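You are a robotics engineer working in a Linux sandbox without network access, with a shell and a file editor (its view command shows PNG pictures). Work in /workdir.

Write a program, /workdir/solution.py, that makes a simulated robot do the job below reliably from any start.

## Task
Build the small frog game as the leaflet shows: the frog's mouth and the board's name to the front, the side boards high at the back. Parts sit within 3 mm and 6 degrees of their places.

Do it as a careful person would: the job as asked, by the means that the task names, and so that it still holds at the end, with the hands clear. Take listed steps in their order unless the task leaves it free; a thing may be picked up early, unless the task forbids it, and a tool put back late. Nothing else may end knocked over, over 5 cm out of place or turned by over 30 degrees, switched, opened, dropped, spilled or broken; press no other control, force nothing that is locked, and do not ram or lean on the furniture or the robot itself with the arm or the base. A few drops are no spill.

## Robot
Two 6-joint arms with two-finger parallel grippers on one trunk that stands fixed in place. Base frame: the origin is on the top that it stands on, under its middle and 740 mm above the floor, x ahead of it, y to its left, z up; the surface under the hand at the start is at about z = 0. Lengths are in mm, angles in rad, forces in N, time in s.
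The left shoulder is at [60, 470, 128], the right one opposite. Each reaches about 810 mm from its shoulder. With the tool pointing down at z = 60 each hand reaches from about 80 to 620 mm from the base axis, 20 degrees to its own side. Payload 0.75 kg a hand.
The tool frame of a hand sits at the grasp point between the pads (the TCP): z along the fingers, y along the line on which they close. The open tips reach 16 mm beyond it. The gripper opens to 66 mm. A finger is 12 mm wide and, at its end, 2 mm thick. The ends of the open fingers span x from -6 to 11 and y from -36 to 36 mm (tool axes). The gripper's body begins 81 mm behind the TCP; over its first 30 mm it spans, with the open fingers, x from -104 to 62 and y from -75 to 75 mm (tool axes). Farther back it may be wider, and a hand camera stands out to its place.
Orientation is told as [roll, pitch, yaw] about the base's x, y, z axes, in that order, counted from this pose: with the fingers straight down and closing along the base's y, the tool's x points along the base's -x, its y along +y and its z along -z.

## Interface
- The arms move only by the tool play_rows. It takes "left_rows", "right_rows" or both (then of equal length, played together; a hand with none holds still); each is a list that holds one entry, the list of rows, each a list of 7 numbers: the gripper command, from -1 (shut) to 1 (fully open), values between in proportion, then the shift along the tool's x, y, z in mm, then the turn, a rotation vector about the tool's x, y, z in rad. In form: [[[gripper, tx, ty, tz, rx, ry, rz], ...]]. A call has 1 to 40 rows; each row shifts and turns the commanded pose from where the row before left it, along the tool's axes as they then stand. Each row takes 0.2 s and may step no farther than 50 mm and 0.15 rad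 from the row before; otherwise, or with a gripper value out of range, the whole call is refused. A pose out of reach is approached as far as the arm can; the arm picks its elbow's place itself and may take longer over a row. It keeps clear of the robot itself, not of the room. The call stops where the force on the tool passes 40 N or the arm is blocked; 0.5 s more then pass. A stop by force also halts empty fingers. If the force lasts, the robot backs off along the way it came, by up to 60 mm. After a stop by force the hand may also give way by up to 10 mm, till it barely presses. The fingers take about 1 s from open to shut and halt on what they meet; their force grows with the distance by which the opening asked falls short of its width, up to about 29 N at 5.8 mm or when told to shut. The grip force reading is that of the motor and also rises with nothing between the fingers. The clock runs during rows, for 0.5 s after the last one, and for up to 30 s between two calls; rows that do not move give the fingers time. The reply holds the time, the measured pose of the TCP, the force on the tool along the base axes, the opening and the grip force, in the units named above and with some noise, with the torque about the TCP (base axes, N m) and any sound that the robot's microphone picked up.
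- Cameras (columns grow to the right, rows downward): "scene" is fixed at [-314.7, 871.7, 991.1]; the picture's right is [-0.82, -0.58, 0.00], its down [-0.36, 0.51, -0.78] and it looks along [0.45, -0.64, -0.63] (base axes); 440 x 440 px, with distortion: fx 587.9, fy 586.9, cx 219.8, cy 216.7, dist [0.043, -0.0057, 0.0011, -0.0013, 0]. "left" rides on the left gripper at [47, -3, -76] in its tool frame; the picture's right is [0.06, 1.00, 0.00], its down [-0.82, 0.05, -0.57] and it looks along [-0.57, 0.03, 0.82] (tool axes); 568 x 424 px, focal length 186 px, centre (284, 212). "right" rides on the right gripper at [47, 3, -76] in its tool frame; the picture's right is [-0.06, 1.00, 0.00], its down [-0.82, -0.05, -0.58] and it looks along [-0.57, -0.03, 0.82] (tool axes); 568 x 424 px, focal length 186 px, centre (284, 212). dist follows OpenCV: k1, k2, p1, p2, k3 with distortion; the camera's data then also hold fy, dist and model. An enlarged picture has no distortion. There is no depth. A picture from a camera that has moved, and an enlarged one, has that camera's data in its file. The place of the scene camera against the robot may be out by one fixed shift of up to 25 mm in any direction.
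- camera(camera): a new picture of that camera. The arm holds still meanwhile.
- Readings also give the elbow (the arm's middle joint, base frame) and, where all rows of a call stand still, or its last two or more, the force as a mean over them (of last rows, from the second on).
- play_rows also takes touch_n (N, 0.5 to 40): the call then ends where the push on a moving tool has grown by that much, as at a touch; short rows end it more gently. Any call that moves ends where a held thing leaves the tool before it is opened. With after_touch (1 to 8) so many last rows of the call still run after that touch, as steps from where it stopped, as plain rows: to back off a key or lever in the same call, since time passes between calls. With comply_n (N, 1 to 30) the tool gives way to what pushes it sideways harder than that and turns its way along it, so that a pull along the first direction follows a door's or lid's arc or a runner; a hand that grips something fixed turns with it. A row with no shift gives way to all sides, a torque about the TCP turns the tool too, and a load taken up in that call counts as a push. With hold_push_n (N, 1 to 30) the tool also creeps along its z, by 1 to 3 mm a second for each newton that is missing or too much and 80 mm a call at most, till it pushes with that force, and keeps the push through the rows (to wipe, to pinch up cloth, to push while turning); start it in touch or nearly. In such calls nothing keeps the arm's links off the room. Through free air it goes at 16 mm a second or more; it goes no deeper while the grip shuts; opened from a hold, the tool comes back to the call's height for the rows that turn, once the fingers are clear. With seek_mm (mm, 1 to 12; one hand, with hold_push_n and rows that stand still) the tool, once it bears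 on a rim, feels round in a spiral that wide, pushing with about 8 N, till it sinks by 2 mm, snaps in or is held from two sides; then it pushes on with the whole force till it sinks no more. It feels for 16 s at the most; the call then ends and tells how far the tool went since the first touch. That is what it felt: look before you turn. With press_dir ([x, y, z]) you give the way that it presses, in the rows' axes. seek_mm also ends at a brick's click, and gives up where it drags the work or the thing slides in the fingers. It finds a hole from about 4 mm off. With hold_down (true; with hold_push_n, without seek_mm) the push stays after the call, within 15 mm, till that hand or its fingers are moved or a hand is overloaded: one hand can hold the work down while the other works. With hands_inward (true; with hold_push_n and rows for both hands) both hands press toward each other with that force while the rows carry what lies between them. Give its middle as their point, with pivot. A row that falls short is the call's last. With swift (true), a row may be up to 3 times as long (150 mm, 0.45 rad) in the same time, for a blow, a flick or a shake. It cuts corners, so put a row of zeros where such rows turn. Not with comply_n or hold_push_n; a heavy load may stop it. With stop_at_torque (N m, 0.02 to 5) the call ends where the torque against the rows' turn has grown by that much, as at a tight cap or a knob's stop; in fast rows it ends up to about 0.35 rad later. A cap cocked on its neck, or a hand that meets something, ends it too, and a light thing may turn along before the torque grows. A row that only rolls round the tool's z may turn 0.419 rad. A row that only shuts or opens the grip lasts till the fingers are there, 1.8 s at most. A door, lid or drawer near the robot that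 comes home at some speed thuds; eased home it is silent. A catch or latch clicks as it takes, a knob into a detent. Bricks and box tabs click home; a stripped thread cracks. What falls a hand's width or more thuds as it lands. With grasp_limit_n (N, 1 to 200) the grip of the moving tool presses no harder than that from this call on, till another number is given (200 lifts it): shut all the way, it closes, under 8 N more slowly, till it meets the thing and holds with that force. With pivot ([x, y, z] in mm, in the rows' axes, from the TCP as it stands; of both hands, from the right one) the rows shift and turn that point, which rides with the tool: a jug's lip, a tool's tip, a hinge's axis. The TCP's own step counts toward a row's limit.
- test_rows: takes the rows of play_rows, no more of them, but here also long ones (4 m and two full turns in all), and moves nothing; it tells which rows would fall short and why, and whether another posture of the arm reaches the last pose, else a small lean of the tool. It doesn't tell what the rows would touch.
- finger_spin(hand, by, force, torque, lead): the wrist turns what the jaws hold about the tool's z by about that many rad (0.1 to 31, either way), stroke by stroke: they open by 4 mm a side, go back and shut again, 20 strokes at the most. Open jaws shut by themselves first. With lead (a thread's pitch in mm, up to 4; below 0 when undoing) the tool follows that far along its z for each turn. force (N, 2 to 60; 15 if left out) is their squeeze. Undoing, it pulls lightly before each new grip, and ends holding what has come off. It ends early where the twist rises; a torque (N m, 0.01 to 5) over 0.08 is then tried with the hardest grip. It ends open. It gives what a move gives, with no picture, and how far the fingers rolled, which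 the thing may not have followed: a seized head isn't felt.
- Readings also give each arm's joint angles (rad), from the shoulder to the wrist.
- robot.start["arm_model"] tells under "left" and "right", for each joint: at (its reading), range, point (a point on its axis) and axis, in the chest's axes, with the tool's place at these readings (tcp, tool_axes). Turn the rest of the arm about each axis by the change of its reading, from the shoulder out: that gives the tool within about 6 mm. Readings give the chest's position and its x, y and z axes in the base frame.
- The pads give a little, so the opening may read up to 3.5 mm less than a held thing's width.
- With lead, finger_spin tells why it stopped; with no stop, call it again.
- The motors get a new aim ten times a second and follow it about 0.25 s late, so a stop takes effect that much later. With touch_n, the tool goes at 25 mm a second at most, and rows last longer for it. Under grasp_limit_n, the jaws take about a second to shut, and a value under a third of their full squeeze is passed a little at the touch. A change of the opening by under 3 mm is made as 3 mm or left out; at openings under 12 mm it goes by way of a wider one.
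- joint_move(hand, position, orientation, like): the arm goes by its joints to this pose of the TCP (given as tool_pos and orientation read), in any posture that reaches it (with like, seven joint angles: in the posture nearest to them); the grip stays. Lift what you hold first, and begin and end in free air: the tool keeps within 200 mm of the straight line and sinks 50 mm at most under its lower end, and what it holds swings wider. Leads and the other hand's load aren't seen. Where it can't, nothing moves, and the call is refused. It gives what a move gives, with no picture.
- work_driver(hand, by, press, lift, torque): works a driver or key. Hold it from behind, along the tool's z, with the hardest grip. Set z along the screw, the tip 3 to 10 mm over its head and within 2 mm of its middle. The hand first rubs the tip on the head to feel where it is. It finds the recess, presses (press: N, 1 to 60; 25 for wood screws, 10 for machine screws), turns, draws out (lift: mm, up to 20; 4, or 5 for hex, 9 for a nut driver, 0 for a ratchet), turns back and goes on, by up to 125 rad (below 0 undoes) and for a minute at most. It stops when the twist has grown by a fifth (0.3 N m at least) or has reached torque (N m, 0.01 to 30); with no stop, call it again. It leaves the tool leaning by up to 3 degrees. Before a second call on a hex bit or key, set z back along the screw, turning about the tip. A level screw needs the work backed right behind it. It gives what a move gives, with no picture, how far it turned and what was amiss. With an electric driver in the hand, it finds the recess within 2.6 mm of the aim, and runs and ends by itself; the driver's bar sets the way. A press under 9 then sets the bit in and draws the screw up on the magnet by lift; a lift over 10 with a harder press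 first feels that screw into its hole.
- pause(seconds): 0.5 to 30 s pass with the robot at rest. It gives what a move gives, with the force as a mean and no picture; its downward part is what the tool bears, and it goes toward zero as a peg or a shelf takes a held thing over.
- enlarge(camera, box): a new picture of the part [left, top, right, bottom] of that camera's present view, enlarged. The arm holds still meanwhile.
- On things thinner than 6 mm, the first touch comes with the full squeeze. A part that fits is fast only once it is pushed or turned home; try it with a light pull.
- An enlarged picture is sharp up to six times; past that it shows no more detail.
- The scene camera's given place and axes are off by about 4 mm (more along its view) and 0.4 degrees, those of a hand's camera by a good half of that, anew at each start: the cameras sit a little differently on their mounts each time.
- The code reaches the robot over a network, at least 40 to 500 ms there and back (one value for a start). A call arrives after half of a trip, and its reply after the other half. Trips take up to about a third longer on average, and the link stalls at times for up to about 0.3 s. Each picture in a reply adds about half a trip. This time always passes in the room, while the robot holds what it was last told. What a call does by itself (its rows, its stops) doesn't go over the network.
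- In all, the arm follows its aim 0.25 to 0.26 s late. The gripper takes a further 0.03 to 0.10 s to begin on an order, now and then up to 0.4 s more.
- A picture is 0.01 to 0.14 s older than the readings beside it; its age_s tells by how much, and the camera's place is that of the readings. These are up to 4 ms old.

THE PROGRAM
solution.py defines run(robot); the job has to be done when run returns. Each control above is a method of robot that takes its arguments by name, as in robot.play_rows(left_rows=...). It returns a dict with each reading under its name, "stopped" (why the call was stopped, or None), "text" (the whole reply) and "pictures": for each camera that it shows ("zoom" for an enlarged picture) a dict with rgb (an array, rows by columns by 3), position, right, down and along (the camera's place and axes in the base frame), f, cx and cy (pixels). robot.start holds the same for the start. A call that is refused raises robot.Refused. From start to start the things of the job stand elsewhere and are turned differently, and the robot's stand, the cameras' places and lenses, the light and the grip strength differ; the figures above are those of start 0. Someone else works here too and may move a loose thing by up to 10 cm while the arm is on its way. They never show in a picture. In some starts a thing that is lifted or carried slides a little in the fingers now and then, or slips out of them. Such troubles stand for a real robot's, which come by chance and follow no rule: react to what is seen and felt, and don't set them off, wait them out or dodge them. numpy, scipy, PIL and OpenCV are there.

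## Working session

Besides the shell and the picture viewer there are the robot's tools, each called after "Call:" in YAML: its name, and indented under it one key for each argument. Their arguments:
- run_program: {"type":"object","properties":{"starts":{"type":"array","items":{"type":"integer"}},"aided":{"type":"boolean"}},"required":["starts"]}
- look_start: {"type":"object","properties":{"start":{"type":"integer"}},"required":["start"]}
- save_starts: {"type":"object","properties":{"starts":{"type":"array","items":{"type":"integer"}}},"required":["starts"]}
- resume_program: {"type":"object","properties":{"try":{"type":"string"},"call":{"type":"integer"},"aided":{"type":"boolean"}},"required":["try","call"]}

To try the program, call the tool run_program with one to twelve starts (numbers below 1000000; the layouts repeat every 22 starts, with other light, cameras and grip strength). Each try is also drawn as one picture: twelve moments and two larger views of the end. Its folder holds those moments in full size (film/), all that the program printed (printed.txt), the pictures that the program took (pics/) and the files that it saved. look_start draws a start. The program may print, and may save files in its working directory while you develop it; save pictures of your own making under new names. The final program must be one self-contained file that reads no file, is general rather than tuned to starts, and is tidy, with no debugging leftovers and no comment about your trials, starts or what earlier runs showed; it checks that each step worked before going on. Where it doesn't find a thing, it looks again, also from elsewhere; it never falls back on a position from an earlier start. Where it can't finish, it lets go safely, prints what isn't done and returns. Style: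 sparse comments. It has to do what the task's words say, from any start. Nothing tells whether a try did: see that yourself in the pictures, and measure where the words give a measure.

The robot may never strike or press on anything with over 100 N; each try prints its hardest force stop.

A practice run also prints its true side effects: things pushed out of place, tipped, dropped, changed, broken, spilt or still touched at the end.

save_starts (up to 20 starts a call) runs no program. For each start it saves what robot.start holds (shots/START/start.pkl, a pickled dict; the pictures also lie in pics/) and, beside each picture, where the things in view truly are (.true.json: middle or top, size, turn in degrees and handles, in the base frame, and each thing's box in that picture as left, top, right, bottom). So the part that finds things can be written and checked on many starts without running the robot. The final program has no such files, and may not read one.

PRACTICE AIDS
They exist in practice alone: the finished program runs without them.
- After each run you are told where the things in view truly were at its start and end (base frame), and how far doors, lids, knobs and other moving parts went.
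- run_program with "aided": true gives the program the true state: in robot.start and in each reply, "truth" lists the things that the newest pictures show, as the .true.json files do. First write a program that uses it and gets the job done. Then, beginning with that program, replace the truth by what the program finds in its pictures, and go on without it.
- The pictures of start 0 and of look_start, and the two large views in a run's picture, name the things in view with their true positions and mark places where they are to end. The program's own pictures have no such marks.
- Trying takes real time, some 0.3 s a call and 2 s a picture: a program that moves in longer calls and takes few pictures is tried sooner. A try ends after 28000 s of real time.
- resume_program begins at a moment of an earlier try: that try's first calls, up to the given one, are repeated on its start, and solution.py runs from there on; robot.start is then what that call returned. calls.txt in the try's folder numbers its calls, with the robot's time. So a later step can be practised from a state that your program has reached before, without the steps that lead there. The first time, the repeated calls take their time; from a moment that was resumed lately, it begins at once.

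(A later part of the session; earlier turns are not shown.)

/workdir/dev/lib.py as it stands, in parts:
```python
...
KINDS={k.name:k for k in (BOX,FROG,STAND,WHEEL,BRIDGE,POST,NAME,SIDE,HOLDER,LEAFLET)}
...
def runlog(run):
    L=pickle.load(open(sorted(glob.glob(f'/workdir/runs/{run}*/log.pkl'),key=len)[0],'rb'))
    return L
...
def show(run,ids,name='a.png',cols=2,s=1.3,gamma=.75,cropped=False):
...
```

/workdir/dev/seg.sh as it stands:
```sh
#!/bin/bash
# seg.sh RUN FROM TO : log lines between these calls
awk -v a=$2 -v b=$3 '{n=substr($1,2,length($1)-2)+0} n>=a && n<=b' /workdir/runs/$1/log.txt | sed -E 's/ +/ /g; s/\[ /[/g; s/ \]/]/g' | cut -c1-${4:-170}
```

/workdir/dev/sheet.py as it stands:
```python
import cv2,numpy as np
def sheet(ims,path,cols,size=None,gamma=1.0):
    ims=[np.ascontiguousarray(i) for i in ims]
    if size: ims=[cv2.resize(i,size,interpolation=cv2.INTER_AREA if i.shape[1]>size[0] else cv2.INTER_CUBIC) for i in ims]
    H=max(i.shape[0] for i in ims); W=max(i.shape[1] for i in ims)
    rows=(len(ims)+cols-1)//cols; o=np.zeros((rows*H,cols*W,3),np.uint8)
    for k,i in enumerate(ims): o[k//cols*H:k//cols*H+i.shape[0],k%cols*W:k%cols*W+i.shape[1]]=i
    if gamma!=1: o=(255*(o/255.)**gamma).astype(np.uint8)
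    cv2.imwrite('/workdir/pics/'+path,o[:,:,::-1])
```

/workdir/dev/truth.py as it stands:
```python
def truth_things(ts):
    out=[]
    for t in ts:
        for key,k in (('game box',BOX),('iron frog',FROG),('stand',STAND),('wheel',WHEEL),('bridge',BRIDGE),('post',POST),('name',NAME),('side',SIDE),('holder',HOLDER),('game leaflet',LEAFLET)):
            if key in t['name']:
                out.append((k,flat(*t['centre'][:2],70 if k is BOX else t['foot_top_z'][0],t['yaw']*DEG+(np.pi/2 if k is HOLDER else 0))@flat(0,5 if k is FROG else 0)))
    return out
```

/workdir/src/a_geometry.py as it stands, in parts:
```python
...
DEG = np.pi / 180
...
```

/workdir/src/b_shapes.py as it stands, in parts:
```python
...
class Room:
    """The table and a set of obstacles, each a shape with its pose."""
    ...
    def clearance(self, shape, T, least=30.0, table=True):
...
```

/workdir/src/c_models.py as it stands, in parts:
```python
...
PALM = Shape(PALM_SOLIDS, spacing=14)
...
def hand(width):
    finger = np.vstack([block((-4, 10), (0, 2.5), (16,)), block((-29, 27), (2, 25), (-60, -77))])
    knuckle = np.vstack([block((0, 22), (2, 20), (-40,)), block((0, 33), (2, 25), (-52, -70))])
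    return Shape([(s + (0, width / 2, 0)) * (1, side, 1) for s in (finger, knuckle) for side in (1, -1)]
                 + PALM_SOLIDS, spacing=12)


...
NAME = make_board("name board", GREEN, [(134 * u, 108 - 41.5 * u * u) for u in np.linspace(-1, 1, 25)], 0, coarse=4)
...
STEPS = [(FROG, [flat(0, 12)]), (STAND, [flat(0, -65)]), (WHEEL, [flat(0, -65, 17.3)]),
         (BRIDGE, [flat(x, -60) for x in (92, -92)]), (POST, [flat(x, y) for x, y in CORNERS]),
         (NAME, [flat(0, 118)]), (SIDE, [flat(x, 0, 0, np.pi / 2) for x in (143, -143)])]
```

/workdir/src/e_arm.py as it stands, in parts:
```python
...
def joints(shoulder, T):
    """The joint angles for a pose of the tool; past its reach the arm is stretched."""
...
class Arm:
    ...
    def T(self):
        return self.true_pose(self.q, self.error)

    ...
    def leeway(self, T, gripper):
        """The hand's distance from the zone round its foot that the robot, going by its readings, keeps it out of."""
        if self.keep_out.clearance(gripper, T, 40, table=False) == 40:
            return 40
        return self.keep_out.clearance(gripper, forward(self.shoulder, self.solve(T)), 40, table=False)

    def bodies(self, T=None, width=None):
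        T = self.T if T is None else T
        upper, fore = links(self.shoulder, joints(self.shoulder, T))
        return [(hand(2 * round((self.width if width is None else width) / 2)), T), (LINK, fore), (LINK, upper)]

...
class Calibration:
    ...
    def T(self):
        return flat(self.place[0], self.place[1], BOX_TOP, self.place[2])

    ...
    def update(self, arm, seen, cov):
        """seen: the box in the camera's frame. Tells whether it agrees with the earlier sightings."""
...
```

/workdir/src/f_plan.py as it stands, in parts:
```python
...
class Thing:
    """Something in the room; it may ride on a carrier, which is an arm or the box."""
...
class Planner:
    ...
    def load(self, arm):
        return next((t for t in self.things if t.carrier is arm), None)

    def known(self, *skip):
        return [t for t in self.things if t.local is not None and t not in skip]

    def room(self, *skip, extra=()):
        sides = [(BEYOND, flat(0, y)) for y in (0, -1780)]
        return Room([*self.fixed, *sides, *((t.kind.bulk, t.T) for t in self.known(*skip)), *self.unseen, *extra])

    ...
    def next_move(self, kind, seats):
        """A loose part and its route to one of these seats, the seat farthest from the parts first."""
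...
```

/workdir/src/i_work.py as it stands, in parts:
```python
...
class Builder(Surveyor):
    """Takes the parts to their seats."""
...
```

```bash
cd /workdir && dev/seg.sh 024_start8 111 137; echo ...;  dev/seg.sh 024_start8 181 262 190
```

```text
[111] #46 inspect frog share 0.84 n 313 moved [0.7 -0.2 -0.5] [0.4 0.1 0.3] | vs truth [-3. -0.5 -0.5] [0.4 0.1 0.2]
[111] inspected frog turned 0.0 [([365.0, 24.0, 100.0], -92.0, 0)]
[111] PLAN mill stand right from [410.8 -290.3 -1.] to [292.9 30.3 70.] tilt 0 cost 2.2 t 313
[112] travel right [411.9 -262.5 97.1] off [-2. -1.7 -7.6] [-0.5 -0.9 0.1]
[113] #47 sight_standing mill stand share 0.87 n 465 moved [0.2 -1.2 0.9] [-0.2 0.1 -0.2] | vs truth [1.9 -3.1 -0.1] [-0.1 -0.1 0.3]
[115] settle 1.2/2.0
[116] settle 1.2/1.5
[117] grip right 0 -> 5.3
[119] travel right [290.3 2.4 139.4] off [-1.9 -0.9 -0.6] [-0. 0. -0.4]
[120] #48 sight_box box share 0.97 n 199 moved [0.2 -1.3 0.1] [0.1 0.2 0.1] | vs truth [-2.7 -0.6 0.1] [0.1 0.2 0.]
[121] #49 sight_held mill stand share 0.85 n 259 moved [-1.5 -0.6 1.8] [-0.3 0. -0.3] | vs truth [-2.3 -0.7 0.9] [-0.5 -0.3 0.]
[123] settle 1.2/2.0
[124] #50 sight_box box share 0.98 n 178 moved [-0. 0.4 -0.2] [-0.1 -0. 0.] | vs truth [-2.8 0.3 -0.2] [-0.1 -0. -0.1]
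[125] #51 sight_held mill stand share 0.84 n 260 moved [0. -0. 0.1] [-0.1 -0.1 0.1] | vs truth [-2.1 0.1 0.8] [-0.5 -0.5 -0.]
[128] settle 0.4/1.0
[129] lower 4.5 at [-1.5 0.4 11.] [0.3 0.4 0.] F [1.1 1. 6.6] w 5.3
[130] circle 4.5 at [-0.7 -0.1 11.6] [0.3 0.8 -0.1] F [-1.4 -2.9 -1.] w 5.3
[131] circle 4.5 at [-1.7 -2. 11.] [0.6 0.8 0.3] F [-2.9 -2.3 -2.1] w 5.3
[132] circle 4.5 at [0.2 -0.4 11.5] [0.4 0.8 0.2] F [-1.5 -3.1 -1.] w 5.3
[133] circle 4.5 at [-1.8 -1.2 10.7] [0.4 1. 0.3] F [-1. 0.5 -0.7] w 5.3
[134] circle 4.5 at [0.7 0.7 11.5] [0.4 1. -0.1] F [-1.3 0.9 1.6] w 5.3
[135] circle 4.5 at [1. 1.1 11.5] [0.6 0.9 -0.1] F [-1.3 -0.4 0.9] w 5.3
[136] circle 4.5 at [-2.5 -1.3 8.3] [0.2 1.2 -0.] F [0.2 2.6 -2.3] w 5.3
[136] BLOCKED
[137] TROUBLE the mill stand won't go in t 388
...
[181] #64 inspect paddle wheel share 0.88 n 156 moved [-1.6 0.1 -0.4] [4.2 0.8 -0.1] | vs truth [-2.3 -0.3 0.9] [4.2 0.8 -0.1]
[181] inspected paddle wheel turned 4.2 [([292.0, 29.0, 103.0], -92.0, 9)]
[181] PLAN bridge right from [494.6 -264.9 0.3] to [300. 121.5 70.] tilt 28 cost 5.3 t 451
[183] travel right [459.5 -263.4 88.9] off [0.5 -1.3 -6.9] [0.8 0.4 0.3]
[184] #65 sight_standing bridge share 0.96 n 136 moved [-0.3 1.7 0.8] [-0. 0. -0.4] | vs truth [1.2 1.9 1.1] [-0.5 -0. 0.3]
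[186] settle 1.9/2.0
[187] settle 1.0/1.5
[188] grip right 0 -> 12.9
[191] travel right [299.9 118.8 136.9] off [-2.3 1.1 3.2] [-0.5 -0.6 0.8]
[192] #66 sight_box box share 0.95 n 224 moved [-0.4 -0.1 -0.2] [-0.1 -0. 0.] | vs truth [-2.8 -0.5 -0.2] [-0.1 -0. -0.]
[193] #67 sight_held bridge share 0.00 n 0 moved [0. 0. 0.] [0. 0. 0.] 
[193] #68 sight_held bridge share 0.00 n 0 moved [0. 0. 0.] [0. 0. 0.] 
[193] TROUBLE the bridge isn't seen in the hand t 488
[195] grip left 66.0 -> 66.1
[196] PLAN bridge right from [301. 119.3 104.7] to [300.1 121.7 70.] tilt 27 cost 9.0 t 492
[197] travel right [300. 119. 136.9] off [0.4 -1. 0.1] [0. -0.4 -0.1]
[198] #69 sight_box box share 0.00 n 0 moved [0. 0. 0.] [0. 0. 0.] 
[198] TROUBLE the box isn't where it was t 493
[200] grip left 66.0 -> 66.1
[203] travel right [290.1 -469.9 270.] off [-1. 0.3 -7.6] [-0. -1.6 -0.3]
[204] travel left [233.6 56.4 343.7] off [3.3 0. 2.2] [-0.9 0.3 0.1]
[205] #70 sweep box share 0.78 n 680 moved [196. 147.3 2.4] [1.4 -0.1 -91.9] | vs truth [-2.3 -1. 2.4] [1. 0.8 0.1]
[205] #71 find_box box share 0.77 n 681 moved [0. -0. 0.] [0. 0. 0.] | vs truth [-2.2 -1. 2.4] [1. 0.8 0.1]
[206] #72 sight_box box share 0.89 n 640 moved [-0.6 0.1 0.8] [0.4 0.1 -0.1] | vs truth [-2.8 -0.9 0.8] [0.4 0.1 -0.1]
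[206] PLAN bridge right from [301.3 -469.5 254.2] to [298.9 122.1 70.] tilt 2 cost 15.0 t 511
[207] travel left [290.1 470.1 270.] off [-0.7 0.5 -0.3] [0.1 -1. -0.3]
[209] travel right [298.8 119.4 136.9] off [-9.2 -0.6 11.7] [0.6 -1.6 0.5]
[210] #73 sight_box box share 0.00 n 0 moved [0. 0. 0.] [0. 0. 0.] 
[210] TROUBLE the box isn't where it was t 532
[212] grip left 66.0 -> 66.1
[214] travel right [290.1 -469.9 270.] off [0.7 1.3 -6.7] [-0.2 -1.7 -0.4]
[215] travel left [233.6 56.4 343.7] off [2.4 -0.5 1.2] [-0.8 0.3 0.4]
[216] #74 sweep box share 0.77 n 666 moved [195.8 147.8 2.3] [1.1 -0.6 -92.] | vs truth [-2.7 -1.3 2.3] [1.1 0.3 0.]
[216] #75 find_box box share 0.76 n 662 moved [0. 0. 0.] [0. 0. -0.] | vs truth [-2.7 -1.3 2.4] [1.1 0.4 0.]
[217] #76 sight_box box share 0.84 n 629 moved [-1.3 0.1 0.9] [0.9 -1. -0.2] | vs truth [-4. -1.2 0.9] [0.9 -1. -0.2]
[217] PLAN bridge right from [299.6 -468.3 253.3] to [140. -50. 0.] tilt 2 cost 13.0 stop t 548
[218] travel left [290.1 470.1 270.] off [-0.6 1.3 1.] [0.5 -0.7 -0.3]
[219] travel right [141.4 -52.4 55.4] off [-6.8 -2.9 1.9] [0.4 -0.9 0.6]
[220] #77 sight_held bridge share 0.00 n 0 moved [0. 0. 0.] [0. 0. 0.] 
[220] #78 sight_held bridge share 0.00 n 0 moved [0. 0. 0.] [0. 0. 0.] 
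[221] settle 1.6/2.0
[222] #79 sight_held bridge share 0.00 n 0 moved [0. 0. 0.] [0. 0. 0.] 
[222] #80 sight_held bridge share 0.00 n 0 moved [0. 0. 0.] [0. 0. 0.] 
[224] settle 0.4/1.0
[225] lower -4 at [2.3 -1.5 0.7] [-0.3 -0.7 -0.4] F [0.2 -1.3 9.6] w 12.9
[227] grip right 30 -> 30.0
[228] PLAN bridge left from [140. -50. 0.] to [298.2 123.1 70.] tilt 0 cost 1.2 t 575
[229] travel right [290.1 -469.9 270.] off [-2.4 1.9 -2.9] [-1. -0.7 -1.1]
[230] travel left [141.2 -52.2 98.] off [8.7 0. 1.3] [-0.8 0.3 0.1]
[231] #81 sight_standing bridge share 0.85 n 136 moved [-0.1 -4.5 -1.6] [0. -0.2 -2.7] | vs truth [1.5 -1.9 -1.6] [0. -0.2 0.3]
[233] settle 1.9/2.0
[234] settle 0.3/1.5
[235] grip left 0 -> 12.9
[237] travel left [298.1 120.4 139.8] off [0.6 0.8 -7.7] [-0.5 -0.8 -0.3]
[238] #82 sight_box box share 0.96 n 201 moved [1. 2.2 -0.8] [-0.2 0.1 0.2] | vs truth [-2.9 -0.1 -0.8] [-0.2 0.1 0.1]
[239] #83 sight_held bridge share 0.92 n 68 moved [-2.7 0. 2.3] [0.9 2.1 -0.6] | vs truth [2.3 1.8 -0.7] [0.3 3.1 -0.5]
[240] settle 1.7/2.0
[241] #84 sight_box box share 0.97 n 164 moved [-0.2 0.2 -0.2] [0.1 0.1 0.] | vs truth [-3.4 -0.5 -0.2] [0.1 0.1 0.]
[242] #85 sight_held bridge share 0.78 n 69 moved [-0.1 0.2 0.7] [0.2 0.2 -0.1] | vs truth [3.2 0.8 0.1] [0.2 0.7 -0.9]
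[244] settle 0.5/1.0
[245] lower 4.5 at [-1.1 -0.5 5.8] [-0.4 0.2 0.2] F [0.6 -1.2 1.4] w 12.9
[246] lower -4 at [-1.1 -0.7 -0.1] [-0.2 0.1 0.3] F [-0.8 0.6 7.] w 12.9
[248] grip left 30 -> 30.0
[250] #86 sight_box box share 0.95 n 301 moved [0.2 0.3 0.2] [-0.2 0.1 -0.] | vs truth [-2.9 -0.1 0.2] [-0.2 0.1 -0.1]
[251] #87 inspect bridge share 0.88 n 110 moved [-0.5 -0.2 -1.] [-0.3 -0.4 0.8] | vs truth [2.6 0.5 -1.] [-0.3 -0.4 -0.3]
[251] inspected bridge turned 0.0 [([301.0, 119.0, 89.0], 89.0, 0)]
[251] PLAN bridge right from [221.6 -413. -1.6] to [293.6 -61.8 70.] tilt 0 cost 4.3 t 612
[252] travel left [290.1 470.1 270.] off [-4. 2.2 -5.2] [0.4 -0.9 -0.2]
[253] travel right [222.8 -414.5 96.4] off [0.3 -2.7 -2.4] [-0.4 -0.3 -0.2]
[254] #88 sight_standing bridge share 0.00 n 0 moved [0. 0. 0.] [0. 0. 0.] 
[254] #89 sight_standing bridge share 0.00 n 0 moved [0. 0. 0.] [0. 0. 0.] 
[254] TROUBLE the bridge isn't where it was t 620
[256] grip left 42.0 -> 42.2
[258] grip right 54.2 -> 54.0
[258] SCAN [221.6 -413. -1.6] ['bridge']
[259] travel right [246.2 -428.3 241.7] off [0.2 2.5 1.7] [-0.2 -0. -0.1]
[260] #90 tile right [214.4 -387.7 320.1] [('brass paddle wheel', [292.0, 29.0, 103.0], -92.0, 9)]
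[261] travel right [188.9 -425.3 241.7] off [-2.6 0.7 -0.9] [0. -0.4 0.2]
[262] #91 tile right [144.1 -401.8 321.1] [('brass paddle wheel', [292.0, 29.0, 103.0], -92.0, 9)]
```

```bash
cd /workdir && grep -E "PLAN (name|side)|TROUBLE" runs/024_start13/log.txt | cut -c1-140 | head; dev/seg.sh 024_start13 398 450 190;  tail -3 runs/024_start13/log.txt | head -1 | tr ')' '\n' | grep -E "board"
```

```text
[91] TROUBLE the frog won't go in t 297
[349] PLAN name board left from [367.4 347.9   7. ] to [472.3   3.   70. ] tilt 40 cost 9.2  t 718
[388] PLAN side board left from [361.6 302.    5.3] to [320.   0. 200.] tilt 14 cost 16.8 handover t 784
[412] PLAN side board right from [319.5  -0.8 203.6] to [ 349.2 -135.5   70. ] tilt 27 cost 1.7  t 842
[439] PLAN side board left from [353.4 253.7   5.7] to [359.6 150.3  70. ] tilt 1 cost 1.3  t 882
[442] TROUBLE the side board isn't where it was t 894
[524] TROUBLE not found: side board t 1075
[611] TROUBLE not found: side board t 1290
[687] TROUBLE not found: side board t 1466
[768] TROUBLE not found: side board t 1655
[398] grip left 0 -> 4.9
[400] travel left [320. 68.2 241.5] off [-1.2 0.5 -1.2] [-0.1 -0.1 -0.5]
[401] travel right [192.1 -84. 341.9] off [6.1 -3.4 7.] [1.1 0.8 -2.]
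[403] #117 sight_held side board share 0.95 n 237 moved [-2.6 -0.5 3.2] [-0.7 1. -0.1] | vs truth [-4.1 -0.4 2.9] [-0.5 1. -0.6]
[404] travel right [320. -52.7 293.4] off [-2.3 1.5 0.7] [-0.2 -1.2 1.3]
[406] settle 0.7/2.0
[407] settle 0.4/1.5
[408] grip right 0 -> 4.9
[410] grip left 30 -> 29.9
[412] travel left [290. 470. 270.] off [0.6 2.2 -2.] [-0. -0.9 0.2]
[412] PLAN side board right from [319.5 -0.8 203.6] to [349.2 -135.5 70.] tilt 27 cost 1.7 t 842
[414] travel right [328.6 -134.7 196.5] off [-5.5 0.5 3.7] [0. -0.9 -1.2]
[415] travel left [342.3 32. 284.1] off [-8.6 3.5 4.2] [-0.1 -1.3 -1.4]
[416] #118 sight_box box share 0.96 n 157 moved [-0.5 -0.1 0.1] [0. 0. 0.1] | vs truth [3.1 -0.5 0.1] [0. 0. -0.1]
[417] #119 sight_box box share 0.97 n 271 moved [0.3 -0.1 0.1] [-0.1 -0. 0.] | vs truth [3.8 -0.5 0.1] [-0.1 -0. -0.1]
[419] #120 sight_held side board share 0.99 n 218 moved [-2.9 -1.6 0.] [-1. 0.5 0.1] | vs truth [-1.3 -4.9 2.7] [-1.6 1.2 0.]
[420] settle 1.3/2.0
[421] #121 sight_box box share 0.96 n 256 moved [0.1 0. 0.3] [-0.2 -0.1 -0.] | vs truth [3.7 -0.4 0.3] [-0.2 -0.1 -0.1]
[423] #122 sight_held side board share 0.99 n 219 moved [0.4 -0. -0.] [-0. 0.1 -0.] | vs truth [-0.8 -3.6 1.5] [0.4 -0.2 -0.3]
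[425] settle 0.9/1.0
[426] lower 63 at [-0. -0.5 63.6] [-0.1 -0.3 -0.2] F [0.3 0. 0.5] w 4.9
[427] lower 51 at [-0.4 -0.9 51.8] [-0.4 -0.1 -0.1] F [-0.3 -0.2 -0.7] w 4.9
[429] #123 sight_held side board share 0.89 n 195 moved [0.6 1.6 0.1] [-0.3 -0.3 0.1] | vs truth [-0.4 -4.9 0.9] [-0.7 -0.3 -0.2]
[430] lower 39 at [-0.1 -0.8 39.6] [0.1 -0.1 0.] F [0.1 0.8 0.4] w 4.9
[431] lower 27 at [-0.1 -1.4 27.3] [0.1 -0. -0.1] F [0.1 -0.9 0.9] w 4.9
[432] lower 15 at [-0.7 -1.7 13.7] [-0.1 0.2 0.2] F [-0.1 -1.8 0.7] w 4.9
[433] lower 3 at [-0.5 -1. 3.8] [-0.2 0.1 0.] F [-0.2 -2.2 1.5] w 4.9
[434] lower -4 at [0.2 -0.7 0.3] [0.2 -0.2 0.2] F [-1.9 -1.3 5.4] w 4.9
[436] grip right 18 -> 17.9
[438] #124 sight_box box share 0.94 n 117 moved [-0.3 0.6 0.5] [-0. -0.5 0.1] | vs truth [3.3 0.2 0.5] [-0. -0.5 0.]
[439] #125 inspect side board share 0.96 n 112 moved [0. 0.3 -1.4] [0. 0. 0.1] | vs truth [-1.6 -5.3 -1.4] [0. 0. 0.]
[439] inspected side board turned 0.0 [([351.0, -130.0, 104.0], -2.0, 0)]
[439] PLAN side board left from [353.4 253.7 5.7] to [359.6 150.3 70.] tilt 1 cost 1.3 t 882
[440] travel right [290. -470. 270.] off [-1.7 0.6 -5.3] [1. -0.7 0.6]
[441] travel left [396.3 245.4 114.2] off [0.8 -1.1 -1.7] [0.8 0.2 0.8]
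[442] #126 sight_standing side board share 0.45 n 86 moved [-11.6 -9.8 0.2] [-0. -0. -4.2] | vs truth [-4.5 -1. -0.3] [0.7 -0.4 -2.3]
[442] #127 sight_standing side board share 0.37 n 27 moved [-4.3 -5.9 0.1] [-0.2 -0.4 -30.6] | vs truth [4.3 2.4 -0.3] [0.7 -0.5 -14.4]
[442] TROUBLE the side board isn't where it was t 894
[444] grip left 41.9 -> 41.9
[446] grip right 29.9 -> 29.9
[446] SCAN [353.4 253.7 5.7] ['side board']
[447] travel left [371.6 239.2 241.9] off [-3.6 1.1 -0.8] [0.2 0.1 -0.1]
[448] #128 tile left [331.4 253.6 317.2] [('red side board', [345.0, 246.0, 40.0], -11.0, 11), ('brass paddle wheel', [291.0, 14.0, 103.0], 88.0, 9)]
[448] lead side board share 0.86 n 84 fill 1.00 [335.2 240.8 6.] | vs truth [-8.6 -6.9 0.] [0. -0.2 176.5]
[448] lead side board share 0.64 n 105 fill 0.93 [387. 228. 6.] | vs truth [44.6 -9.7 0.] [-0. -0.1 176.7]
[449] travel left [358.1 269.6 239.] off [-1.8 -1.2 -1.] [-0.4 0.1 -0.1]
[450] #129 tile left [379. 325.6 301.] [('red side board', [345.0, 246.0, 40.0], -11.0, 11), ('brass paddle wheel', [291.0, 14.0, 103.0], 88.0, 9)]
[450] lead side board share 0.62 n 205 fill 0.99 [344.4 239.4 6.4] | vs truth [0.7 -6.6 0.4] [0.2 0.1 -2.4]
[450] lead side board share 0.56 n 204 fill 0.93 [363. 233.3 5.8] | vs truth [20.1 -9. -0.2] [-0.2 -0.1 170.2]
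```

```bash
cd /workdir && dev/seg.sh 024_start13 349 398 190; python - <<'E'
exec(open('dev/lib.py').read())
L=runlog('024_start13')
last=None
for i,e in enumerate(L[:130]):
    t=[(t['name'][:8],t['centre'],t['yaw'],t['tilt']) for t in e['truth'] or [] if 'side' in t['name'] or 'holder' in t['name']]
    if t!=last and i>100: print(i,e['call'],t)
    last=t
show('024_start13',[126,129],cols=2,s=1.6)
E
```

```text
[349] #105 inspect post share 0.90 n 134 moved [-0.4 -0.4 0.3] [0.1 -0.1 0.1] | vs truth [3.8 -1.1 0.3] [0.1 -0.1 0.]
[349] inspected post turned 0.1 [([232.0, -127.0, 105.0], -2.0, 0)]
[349] PLAN name board left from [367.4 347.9 7.] to [472.3 3. 70.] tilt 40 cost 9.2 t 718
[350] travel right [290. -470. 270.] off [-3.7 0.4 -4.8] [0.1 -0.8 0.1]
[351] travel left [291. 358.4 141.8] off [-1.7 -0.6 -5.7] [-1.3 -0.1 -0.]
[352] #106 sight_standing name board share 1.00 n 139 moved [-1.9 0.7 0.1] [-0.4 -0.1 -0.] | vs truth [1.1 -3. 1.1] [0.3 -0.1 -0.1]
[355] settle 0.5/2.0
[358] settle 4.4/1.5
[359] grip left 0 -> 5.2
[362] travel left [473.5 37.8 247.7] off [-11.9 -6.4 15.4] [0.6 -3.3 -3.4]
[363] travel right [350.2 -75.2 292.4] off [9.4 1. 3.2] [-0.3 1.5 -0.6]
[364] #107 sight_box box share 0.99 n 141 moved [-0.2 0.4 1.1] [-0.2 -0. -0.1] | vs truth [3.5 -0.1 1.1] [-0.2 -0. -0.2]
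[365] #108 sight_box box share 0.94 n 198 moved [-0.3 0.2 0.2] [0.1 0.3 0.] | vs truth [3.3 -0.2 0.2] [0.1 0.3 -0.1]
[367] #109 sight_held name board share 0.85 n 322 moved [0. 1.8 -0.8] [0.5 0.5 -0.1] | vs truth [1.8 -1.5 8.4] [-1.2 3.7 -0.1]
[369] settle 0.8/2.0
[370] #110 sight_box box share 0.94 n 191 moved [-0. 0.1 0.4] [0.1 0.3 0.1] | vs truth [3.5 -0.4 0.4] [0.1 0.3 -0.1]
[372] #111 sight_held name board share 0.87 n 321 moved [0.1 0.1 0.] [-0. -0. 0.1] | vs truth [5.4 -0.5 0.9] [-0.4 -0.1 0.3]
[374] settle 0.8/1.0
[375] lower 63 at [-0.9 1.4 63.3] [0.1 0.3 0.1] F [5. -3.7 1.3] w 5.2
[376] lower 51 at [-1. 1.4 51.3] [0.1 0.3 -0.1] F [4.6 -3.3 0.2] w 5.2
[378] #112 sight_held name board share 0.94 n 331 moved [1.3 -0.9 -0.1] [0.4 -0.2 0.1] | vs truth [5.3 1.1 0.2] [0.5 0.1 -0.1]
[379] lower 39 at [-1. 0.4 38.6] [-0.1 0.2 0.] F [1.5 -2. 0.9] w 5.2
[380] lower 27 at [-0.8 0.7 27.8] [0.1 0.2 0.] F [-1.2 0.9 -1.1] w 5.2
[381] lower 15 at [-0.8 0.6 16.2] [0.1 0.2 0.3] F [1.8 -0.9 0.7] w 5.2
[382] lower 3 at [-1.1 0.6 5.7] [0.2 0.1 0.3] F [0.4 -1.4 0.4] w 5.2
[383] lower -4 at [-0.7 0.9 0.6] [0.3 -0.1 0.3] F [-0.3 -0.5 2.2] w 5.2
[385] grip left 18 -> 18.2
[387] #113 sight_box box share 0.99 n 86 moved [0.3 0.1 0.4] [-0.4 -0.1 -0.] | vs truth [3.8 -0.2 0.4] [-0.4 -0.1 -0.2]
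[388] #114 inspect name board share 0.94 n 185 moved [0.4 -0.1 -0.] [0.9 0.4 0.5] | vs truth [5.3 0.5 -0.] [0.9 0.4 0.4]
[388] inspected name board turned 0.0 [([472.0, 8.0, 124.0], -92.0, 0)]
[388] PLAN side board left from [361.6 302. 5.3] to [320. 0. 200.] tilt 14 cost 16.8 handover t 784
[389] travel right [290. -470. 270.] off [-0.8 -4.3 -5.6] [1.6 -1.2 1.9]
[390] travel left [446.5 286. 115.6] off [-1.1 -0.4 -5.] [0.3 -0.4 0.7]
[391] #115 sight_standing side board share 0.69 n 72 moved [-2.6 -9.6 0.3] [0.4 -0.1 -1.7] | vs truth [1.5 -4.9 -0.6] [1.6 -0.7 -0.8]
[391] #116 sight_standing side board share 0.29 n 35 moved [-12.6 12.6 -0.2] [-0.3 -0.6 -27.9] 
[394] settle 1.3/2.0
[397] settle 1.2/1.5
[398] grip left 0 -> 4.9
107 364 [('red side', [357.0, 298.0, 40.0], -10.0, 5), ('red side', [346.0, 249.0, 40.0], -10.0, 11), ('wooden b', [357.0, 300.0, 10.0], -100.0, 0)]
117 403 [('red side', [320.0, 3.0, 237.0], 91.0, 1), ('red side', [345.0, 246.0, 40.0], -11.0, 11), ('wooden b', [357.0, 298.0, 10.0], -101.0, 0)]
118 416 [('red side', [344.0, -131.0, 196.0], -1.0, 1), ('red side', [345.0, 246.0, 40.0], -11.0, 11), ('wooden b', [357.0, 298.0, 10.0], -101.0, 0)]
121 421 [('red side', [350.0, -130.0, 187.0], -2.0, 1), ('red side', [345.0, 246.0, 40.0], -11.0, 11), ('wooden b', [357.0, 298.0, 10.0], -101.0, 0)]
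122 423 [('red side', [350.0, -131.0, 187.0], -2.0, 1), ('red side', [345.0, 246.0, 40.0], -11.0, 11), ('wooden b', [357.0, 298.0, 10.0], -101.0, 0)]
123 429 [('red side', [350.0, -130.0, 156.0], -2.0, 1), ('red side', [345.0, 246.0, 40.0], -11.0, 11), ('wooden b', [357.0, 298.0, 10.0], -101.0, 0)]
124 438 [('red side', [351.0, -130.0, 104.0], -2.0, 0), ('red side', [345.0, 246.0, 40.0], -11.0, 11), ('wooden b', [357.0, 298.0, 10.0], -101.0, 0)]
```

View /workdir/pics/a.png

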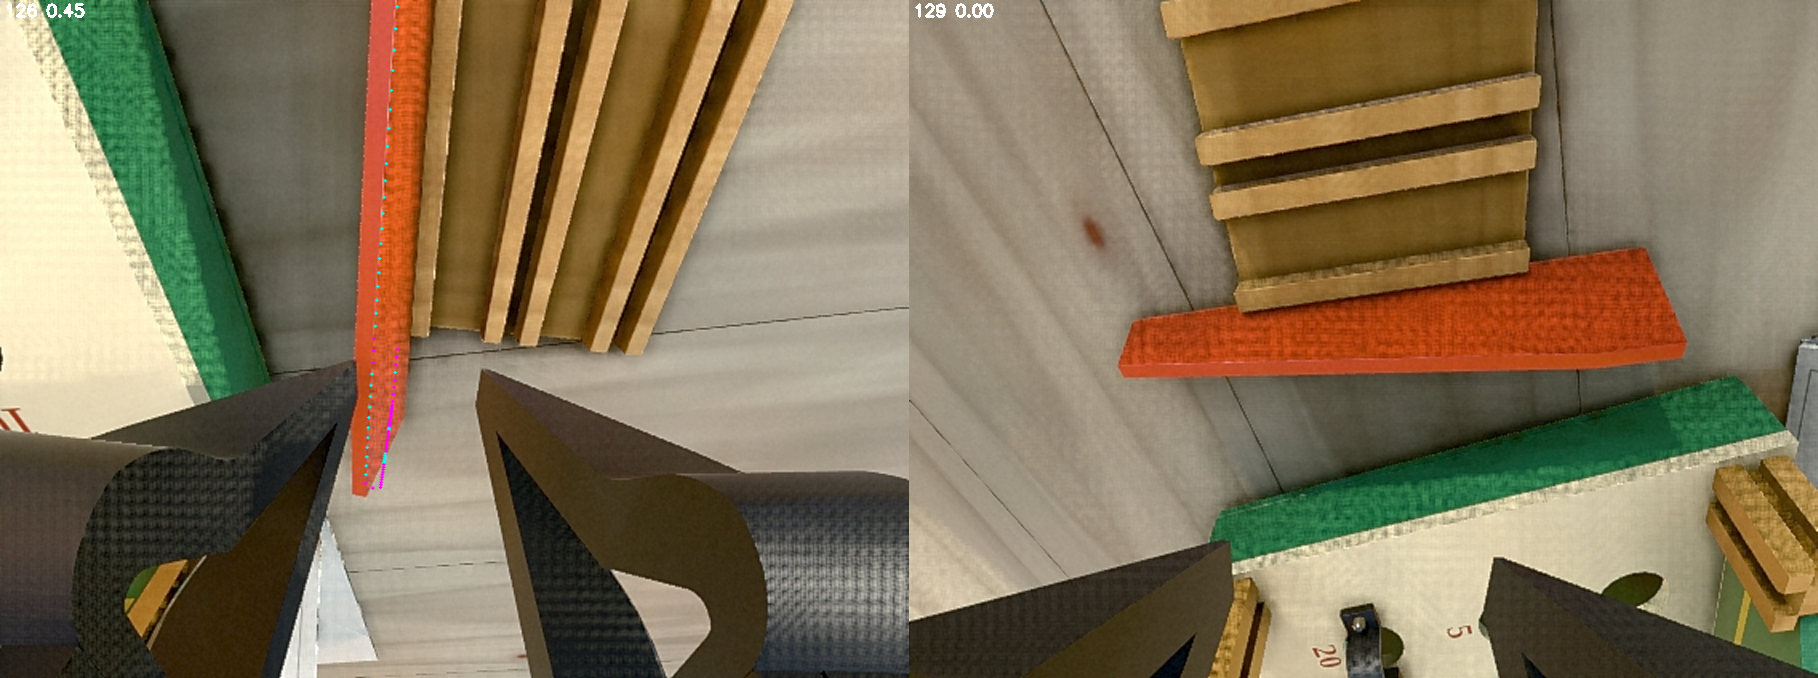

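```bash
cd /workdir && cat >> dev/lib.py <<'E'
def state(run,n):
    d=pickle.loads(pickle.load(open(sorted(glob.glob(f'/workdir/runs/{run}*/states.pkl'),key=len)[0],'rb'))[n])
    class R: start=d['start']; Refused=ValueError
    for p in R.start['pictures'].values(): p['rgb']=np.zeros((424,568,3),np.uint8)
    W=Builder(R); W.box.place,W.box.cov=d['place'],d['cov']; vars(W).update(d['extra']); W.things=[]
    SEATS=[s for _,ss in STEPS for s in ss]
    for a,s in zip(W.arms,d['arms']):
        a.friction.state,a.friction.cov=s.pop('fs'),s.pop('fc'); vars(a).update(s)
    for name,local,who,seat,width in d['things']:
        t=Thing(KINDS[name]); t.local=local; t.width=width
        t.carrier=None if who is None else W.box if who=='box' else W.arms[who]; t.seat=None if seat is None else SEATS[seat]; W.things.append(t)
    return W
def tilt(T): return round(np.arccos(-T[2,2])/DEG)
E
sed -n '350,362p' runs/024_start13/calls.txt | cut -c1-330; python - <<'E'
exec(open('dev/lib.py').read())
W=state('024_start13',349)
r,t=W.next_move(NAME,STEPS[5][1]); T=t.T@r.grasp.T; a=r.arm
print(r.grasp.T,T,joints(a.shoulder,T))
for x in W.known():
    print(x.kind.name,[round(Room([(x.kind.bulk,x.T)]).clearance(s,P,80,table=False),1) for s,P in a.bodies(T,30)],round(Room([(x.kind.bulk,x.T)]).clearance(PALM,T,80,table=False),1))
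print(W.body.clearance(hand(30),T,200,table=False),a.leeway(T,hand(30)),W.clearance(a,W.room(t),T,30), a.error[:6])
E
```

```text
350 724.7 s play_rows
351 732.0 s play_rows
352 732.0 s enlarge
353 732.4 s test_rows
354 733.6 s play_rows
355 734.8 s play_rows
356 737.0 s play_rows
357 738.2 s play_rows
358 739.2 s play_rows
359 740.4 s play_rows
360 743.1 s play_rows
361 751.9 s play_rows
362 758.1 s play_rows
[[  0.77  -0.     0.64 -31.92]
 [ -0.    -1.    -0.     0.  ]
 [  0.64   0.    -0.77  81.25]
 [  0.     0.     0.     1.  ]] [[  0.75  -0.16   0.64 335.62]
 [ -0.13  -0.99  -0.09 351.97]
 [  0.64  -0.01  -0.77  88.22]
 [  0.     0.     0.     1.  ]] [-0.59 -0.38  2.62  0.87  0.37  1.97]
frog [80, 80, 80] 80
mill stand [80, 80, 80] 80
paddle wheel [80, 80, 80] 80
bridge [80, 80, 80] 80
bridge [80, 80, 80] 80
post [80, 80, 80] 80
post [80, 80, 80] 80
post [80, 80, 80] 80
post [80, 80, 80] 80
name board [np.float64(12.0), 80, 80] 29.1
side board [np.float64(24.7), 80, 80] 65.0
side board [np.float64(58.6), 80, 80] 63.7
box [80, 80, 80] 80
leaflet [80, 80, 80] 80
board holder [np.float64(46.1), 80, 80] 80
board holder [np.float64(45.3), 80, 80] 80
board holder [np.float64(51.7), 80, 80] 80
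49.453452425042315 24.661473457039335 24.661473457039335 [ 0.01  0.   -0.   -0.06 -0.01 -0.01]
```

```bash
cd /workdir && for s in 7 12 10 11 9; do grep -E "TROUBLE|STOP|SQUARE" runs/024_start$s/log.txt | cut -c1-150; echo; done; n=$(grep "name board won't" runs/024_start7/log.txt | head -1 | sed -E 's/\[([0-9]+).*/\1/'); dev/seg.sh 024_start7 $((n-24)) $((n+32)) 150 | grep -v sight_box
```

```text
[81] TROUBLE the frog isn't where it was t 293
[179] TROUBLE the bridge has shifted in the hand t 498
[215] TROUBLE the bridge has shifted in the hand t 577
[221] TROUBLE the bridge has shifted in the hand t 584
[374] STOP stopped in row 9 (right hand): the held thing left the tool; the commanded pose is now the measured one [291.7, 469.4, 274.8] [267.5, -129.
[374] TROUBLE stopped in row 9 (right hand): the held thing left the tool; the commanded pose is now the measured one t 901
[434] TROUBLE the name board won't go in t 1028
[578] SQUARE paddle wheel
[594] SQUARE paddle wheel
[609] SQUARE paddle wheel
[625] SQUARE paddle wheel
[649] SQUARE post
[673] SQUARE post
[687] SQUARE post

[458] TROUBLE the side board won't go in t 886
[512] SQUARE post

[117] TROUBLE not found: mill stand t 385
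[284] TROUBLE the bridge has shifted in the hand t 791
[474] TROUBLE the post won't go in t 1205
[625] SQUARE paddle wheel
[639] SQUARE paddle wheel
[654] SQUARE paddle wheel
[667] SQUARE paddle wheel

[87] TROUBLE not found: mill stand, side board t 315
[125] TROUBLE the box isn't where it was t 389
[574] SQUARE paddle wheel
[587] SQUARE paddle wheel
[615] SQUARE post

[445] SQUARE paddle wheel
[458] SQUARE paddle wheel
[471] SQUARE paddle wheel
[484] SQUARE paddle wheel

[411] settle 0.3/1.5
[412] grip left 0 -> 5.5
[415] travel left [464.8 62.8 251.3] off [-9.1 -10.3 18.2] [0. -2.4 -3.4]
[416] travel right [314.8 -3.3 271.2] off [-7. -8.4 -7.1] [0.6 0.7 -0.3]
[420] #128 sight_held name board share 0.78 n 366 moved [3.7 -0.2 2.3] [-0.5 -0.8 -0.1] | vs truth [-2.3 -6.9 6.6] [-2.2 1.7 -0.2]
[420] #129 sight_held name board share 0.78 n 366 moved [3.3 -0.2 12.3] [-0.5 -0.8 -0.1] | vs truth [-2.2 -6.9 6.6] [-2.2 1.7 -0.2]
[422] settle 2.6/2.0
[425] #131 sight_held name board share 0.85 n 371 moved [0.1 2.8 -2.2] [1.5 0.7 0.5] | vs truth [-0.9 -2.8 0.8] [1.1 0.6 -0.1]
[429] settle 1.4/1.0
[430] lower 63 at [1. 0.7 63.5] [-0.3 -0.2 0.2] F [5.2 -2.3 2.1] w 5.5
[431] lower 51 at [-0.2 1.7 51.9] [-0. 0. 0.] F [5.2 -3.8 2.3] w 5.5
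[433] #132 sight_held name board share 0.80 n 352 moved [7.4 -2.3 2.7] [-0.3 -6.5 -0.4] | vs truth [6.7 -3.3 13.6] [-0.2 -6.5 0.4]
[433] #133 sight_held name board share 0.80 n 351 moved [7.4 -2.1 12.7] [-0.3 -6.5 -0.4] | vs truth [6.7 -3.3 13.6] [-0.2 -6.5 0.3]
[433] BLOCKED
[434] TROUBLE the name board won't go in t 1028
[437] grip right 50.0 -> 49.9
[437] PLAN name board left from [468.2 23.1 167.5] to [320. 60. 200.] tilt 28 cost 18.9 handover t 1032
[438] travel right [289.9 -469.9 270.] off [-0. -2.8 1.8] [-0.8 -1. 0.3]
[439] travel left [319. 94.9 282.8] off [-0.4 -0. -2.7] [-0. 0.4 0.2]
[440] travel right [191.3 -24.2 343.] off [5.4 0.8 -5.5] [-0.1 -0.5 -0.3]
[442] #134 sight_held name board share 0.87 n 308 moved [-2.8 -3.3 0.5] [-0.7 0.4 0.2] | vs truth [-0.7 -5.3 0.1] [-0.6 0.1 0.]
[443] travel right [318.1 -38.3 333.] off [0.1 5.8 -2.] [-0.5 0.4 -0.2]
[445] settle 1.2/2.0
[447] settle 1.4/1.5
[448] grip right 0 -> 5.5
[450] grip left 30 -> 30.4
[452] travel left [289.9 470.1 270.] off [2.4 2. -2.2] [-0. -0.7 0.2]
[452] PLAN name board right from [314.4 63.5 203.1] to [466.1 30.4 70.] tilt 40 cost 3.3 t 1072
[453] travel right [468.8 -26. 245.2] off [-2.9 1.1 1.9] [0.3 -0.3 0.6]
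[454] travel left [298.9 26. 286.4] off [-11.3 3.3 -2.4] [-1.3 -1.1 1.7]
[458] #137 sight_held name board share 0.84 n 355 moved [1.7 2.1 -0.6] [1. 0.1 0.2] | vs truth [0.2 -3.3 0.5] [0.5 0. 0.8]
[459] settle 1.4/2.0
[462] #139 sight_held name board share 0.85 n 370 moved [-0. 0.1 0.5] [0.4 0.3 0.2] | vs truth [0.6 -3.8 1.3] [0.4 0.2 1.]
[465] settle 0.4/1.0
[466] lower 63 at [-0.5 -0.2 64.2] [-0.2 0.2 -0.1] F [5. 3.7 2.3] w 5.5
```

```bash
cd /workdir && n=$(grep "side board won't" runs/024_start12/log.txt | head -1 | sed -E 's/\[([0-9]+).*/\1/'); dev/seg.sh 024_start12 $((n-26)) $((n+28)) 150 | grep -v sight_box
```

```text
[432] travel left [292.6 267.9 114.2] off [-5.2 -4.1 -1.7] [-0.2 0.1 -0.2]
[433] #126 sight_standing side board share 0.96 n 104 moved [-1.7 -1.8 0.2] [-0.3 0.1 -0.1] | vs truth [-3.7 1.3 -0.] [0.1 -0.2 0.5]
[435] settle 1.8/2.0
[436] settle 1.0/1.5
[437] grip left 0 -> 4.8
[439] travel left [343.7 175.8 207.7] off [1.7 0. 2.1] [0.1 0.2 -0.2]
[440] travel right [302.2 6.7 288.7] off [-7.4 -0. 6.7] [-0. -1.6 0.6]
[444] #129 sight_held side board share 0.89 n 240 moved [2.3 2.2 1.2] [0.9 -0.2 0.1] | vs truth [-3. 2.1 0.3] [1. -0.3 0.6]
[446] settle 3.2/2.0
[449] #131 sight_held side board share 0.87 n 226 moved [-0. 0.3 0.2] [0.1 -0. 0.] | vs truth [-3.9 1.3 -0.1] [0.4 0. 1.1]
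[453] settle 0.6/1.0
[454] lower 63 at [-0.1 -0.7 65.] [-0.3 -0.1 0.] F [-1.4 -0.5 4.1] w 4.8
[455] lower 51 at [-0.2 -0.4 54.1] [-0.5 -0.4 0.] F [-1.1 0.4 4.6] w 4.8
[457] #132 sight_held side board share 0.90 n 172 moved [5.6 -1.9 -9.] [0.2 -13.5 -0.3] | vs truth [5.1 1.3 25.1] [-0.3 -13.9 0.1]
[457] BLOCKED
[458] TROUBLE the side board won't go in t 886
[461] grip right 29.9 -> 29.8
[461] PLAN side board left from [312.5 172. 174.1] to [304.4 173.6 70.] tilt 1 cost 1.2 t 890
[462] travel right [289.9 -470. 270.] off [1.1 3.9 -3.4] [-1.4 -0.7 -1.4]
[463] travel left [344.4 174.1 206.8] off [2.2 -0.9 0.4] [0.3 0.1 -0.4]
[464] travel right [302.4 7.5 289.9] off [-8.3 1. 4.9] [0.2 -1.1 0.6]
[468] #135 sight_held side board share 0.87 n 221 moved [0.5 -0.5 0.] [-0.2 -0.3 0.4] | vs truth [-3.4 1.3 -0.4] [0.1 -0.2 0.1]
[469] settle 1.5/2.0
[472] #137 sight_held side board share 0.87 n 213 moved [0.1 -0.1 -0.1] [-0.1 -0.1 0.1] | vs truth [-3.9 1.2 0.2] [0.1 0.1 0.8]
[476] settle 1.3/1.0
[477] lower 63 at [0.3 1. 62.7] [0.2 -0.2 0.2] F [0.5 0. 1.9] w 4.8
[478] lower 51 at [0.2 0.2 51.2] [0. -0.3 0.3] F [-0.3 1. 1.] w 4.8
[480] #138 sight_held side board share 0.91 n 175 moved [-2. -1.7 0.4] [0.2 0. -0.2] | vs truth [-3.4 1.2 0.6] [0.2 -0.2 0.4]
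[481] lower 39 at [-0.1 1.2 39.5] [0. -0.4 0.1] F [1. 0.8 0.5] w 4.8
[482] lower 27 at [-0.2 1.1 27.5] [0.1 -0.1 -0.2] F [0.3 1.1 1.2] w 4.8
[483] lower 15 at [-0. 1.2 16.2] [-0. -0.3 0.2] F [2.7 -0.2 1.2] w 4.8
[484] lower 3 at [0.5 1.3 3.8] [-0.3 -0.5 0.3] F [3.9 -0.5 1.9] w 4.8
[485] lower -4 at [0.6 1.4 -0.9] [-0.2 -0.6 0.3] F [1.8 -0.5 10.8] w 4.8
```

```bash
cd /workdir && ls runs/024_start9 runs/024_start9/film | head -40; for s in 7 9 10 11 12; do echo start $s; grep -E "SQUARE|inspected (paddle|post)" runs/024_start$s/log.txt | tail -16 | cut -c1-110; done
```

```text
runs/024_start9:
calls.txt
film
film.png
log.pkl
log.txt
pics
printed.txt
solution.py
states.pkl

runs/024_start9/film:
00_0s.png
01_30s.png
02_84s.png
03_121s.png
04_206s.png
05_275s.png
06_398s.png
07_491s.png
08_672s.png
09_836s.png
10_1089s.png
11_1153s.png
start 7
[594] SQUARE paddle wheel
[609]  inspected paddle wheel turned 7.7 [([288.0, 22.0, 103.0], 92.0, 9)]
[609] SQUARE paddle wheel
[625]  inspected paddle wheel turned 7.7 [([288.0, 22.0, 103.0], 92.0, 9)]
[625] SQUARE paddle wheel
[639]  inspected paddle wheel turned 7.7 [([288.0, 22.0, 103.0], 92.0, 9)]
[649]  inspected post turned 5.6 [([242.0, -124.0, 105.0], 8.0, 0)]
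[649] SQUARE post
[662]  inspected post turned 0.3 [([241.0, -124.0, 105.0], 3.0, 0)]
[666]  inspected post turned 0.1 [([478.0, -112.0, 105.0], -87.0, 0)]
[669]  inspected post turned 0.0 [([228.0, 161.0, 105.0], 93.0, 0)]
[673]  inspected post turned 5.3 [([464.0, 173.0, 105.0], 98.0, 0)]
[673] SQUARE post
[687]  inspected post turned -5.0 [([464.0, 173.0, 105.0], 88.0, 0)]
[687] SQUARE post
[702]  inspected post turned 1.1 [([464.0, 173.0, 105.0], 94.0, 0)]
start 9
[250]  inspected post turned 0.0 [([245.0, 127.0, 105.0], 178.0, 0)]
[274]  inspected post turned -0.2 [([473.0, -166.0, 105.0], -2.0, 0)]
[299]  inspected post turned 0.1 [([236.0, -159.0, 105.0], -2.0, 0)]
[445]  inspected paddle wheel turned -9.7 [([293.0, -18.0, 103.0], -92.0, 9)]
[445] SQUARE paddle wheel
[458]  inspected paddle wheel turned 9.1 [([292.0, -19.0, 103.0], -92.0, 9)]
[458] SQUARE paddle wheel
[471]  inspected paddle wheel turned 9.0 [([293.0, -19.0, 103.0], -92.0, 9)]
[471] SQUARE paddle wheel
[484]  inspected paddle wheel turned -9.7 [([293.0, -20.0, 103.0], -92.0, 9)]
[484] SQUARE paddle wheel
[497]  inspected paddle wheel turned -0.5 [([292.0, -20.0, 103.0], -91.0, 0)]
[508]  inspected post turned -0.5 [([236.0, -159.0, 105.0], -2.0, 0)]
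[511]  inspected post turned 1.5 [([472.0, -166.0, 105.0], 0.0, 0)]
[515]  inspected post turned -1.6 [([480.0, 120.0, 105.0], 177.0, 0)]
[518]  inspected post turned 0.2 [([244.0, 127.0, 105.0], 178.0, 0)]
start 10
[423]  inspected post turned 0.6 [([220.0, 179.0, 105.0], 178.0, 0)]
[447]  inspected post turned -0.1 [([445.0, -116.0, 105.0], -2.0, 0)]
[492]  inspected post turned -0.1 [([209.0, -107.0, 105.0], -2.0, 0)]
[625]  inspected paddle wheel turned 8.3 [([267.0, 35.0, 103.0], -92.0, 9)]
[625] SQUARE paddle wheel
[639]  inspected paddle wheel turned 8.4 [([267.0, 36.0, 103.0], -92.0, 9)]
[639] SQUARE paddle wheel
[654]  inspected paddle wheel turned 5.6 [([267.0, 36.0, 103.0], -92.0, 5)]
[654] SQUARE paddle wheel
[667]  inspected paddle wheel turned 8.4 [([267.0, 36.0, 103.0], -92.0, 9)]
[667] SQUARE paddle wheel
[682]  inspected paddle wheel turned 8.3 [([267.0, 36.0, 103.0], -92.0, 9)]
[693]  inspected post turned 0.6 [([220.0, 179.0, 105.0], 178.0, 0)]
[696]  inspected post turned 0.1 [([455.0, 170.0, 105.0], 178.0, 0)]
[700]  inspected post turned 0.2 [([445.0, -116.0, 105.0], -2.0, 0)]
[703]  inspected post turned -0.1 [([209.0, -107.0, 105.0], -2.0, 0)]
start 11
[270]  inspected paddle wheel turned 9.7 [([257.0, 35.0, 103.0], -89.0, 9)]
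[366]  inspected post turned 0.3 [([437.0, 183.0, 105.0], 92.0, 0)]
[392]  inspected post turned -0.4 [([201.0, 177.0, 105.0], 1.0, 0)]
[414]  inspected post turned 0.1 [([444.0, -103.0, 105.0], -179.0, 0)]
[440]  inspected post turned -0.7 [([207.0, -108.0, 105.0], -180.0, 0)]
[574]  inspected paddle wheel turned 8.5 [([257.0, 35.0, 103.0], -89.0, 9)]
[574] SQUARE paddle wheel
[587]  inspected paddle wheel turned 8.4 [([258.0, 35.0, 103.0], -89.0, 9)]
[587] SQUARE paddle wheel
[600]  inspected paddle wheel turned -0.3 [([257.0, 35.0, 103.0], -89.0, 0)]
[611]  inspected post turned 0.1 [([437.0, 183.0, 105.0], 91.0, 0)]
[615]  inspected post turned 5.5 [([443.0, -103.0, 105.0], -173.0, 0)]
[615] SQUARE post
[629]  inspected post turned -0.0 [([443.0, -103.0, 105.0], -179.0, 0)]
[632]  inspected post turned -3.5 [([208.0, -109.0, 105.0], 178.0, 0)]
[636]  inspected post turned 0.9 [([201.0, 177.0, 105.0], 2.0, 0)]
start 12
[157]  inspected paddle wheel turned -0.5 [([251.0, 28.0, 103.0], 93.0, 1)]
[254]  inspected post turned 0.2 [([425.0, 179.0, 105.0], -177.0, 0)]
[285]  inspected post turned -0.5 [([190.0, 167.0, 105.0], 92.0, 0)]
[309]  inspected post turned -0.0 [([440.0, -106.0, 105.0], 3.0, 0)]
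[337]  inspected post turned -0.2 [([204.0, -119.0, 105.0], 93.0, 0)]
[498]  inspected paddle wheel turned -2.9 [([251.0, 28.0, 103.0], 93.0, 2)]
[509]  inspected post turned -0.1 [([189.0, 167.0, 105.0], 93.0, 0)]
[512]  inspected post turned 4.5 [([426.0, 179.0, 105.0], -173.0, 0)]
[512] SQUARE post
[527]  inspected post turned 0.1 [([426.0, 179.0, 105.0], -177.0, 0)]
[531]  inspected post turned -0.2 [([439.0, -107.0, 105.0], 3.0, 0)]
[534]  inspected post turned 3.7 [([204.0, -118.0, 105.0], 97.0, 0)]
```

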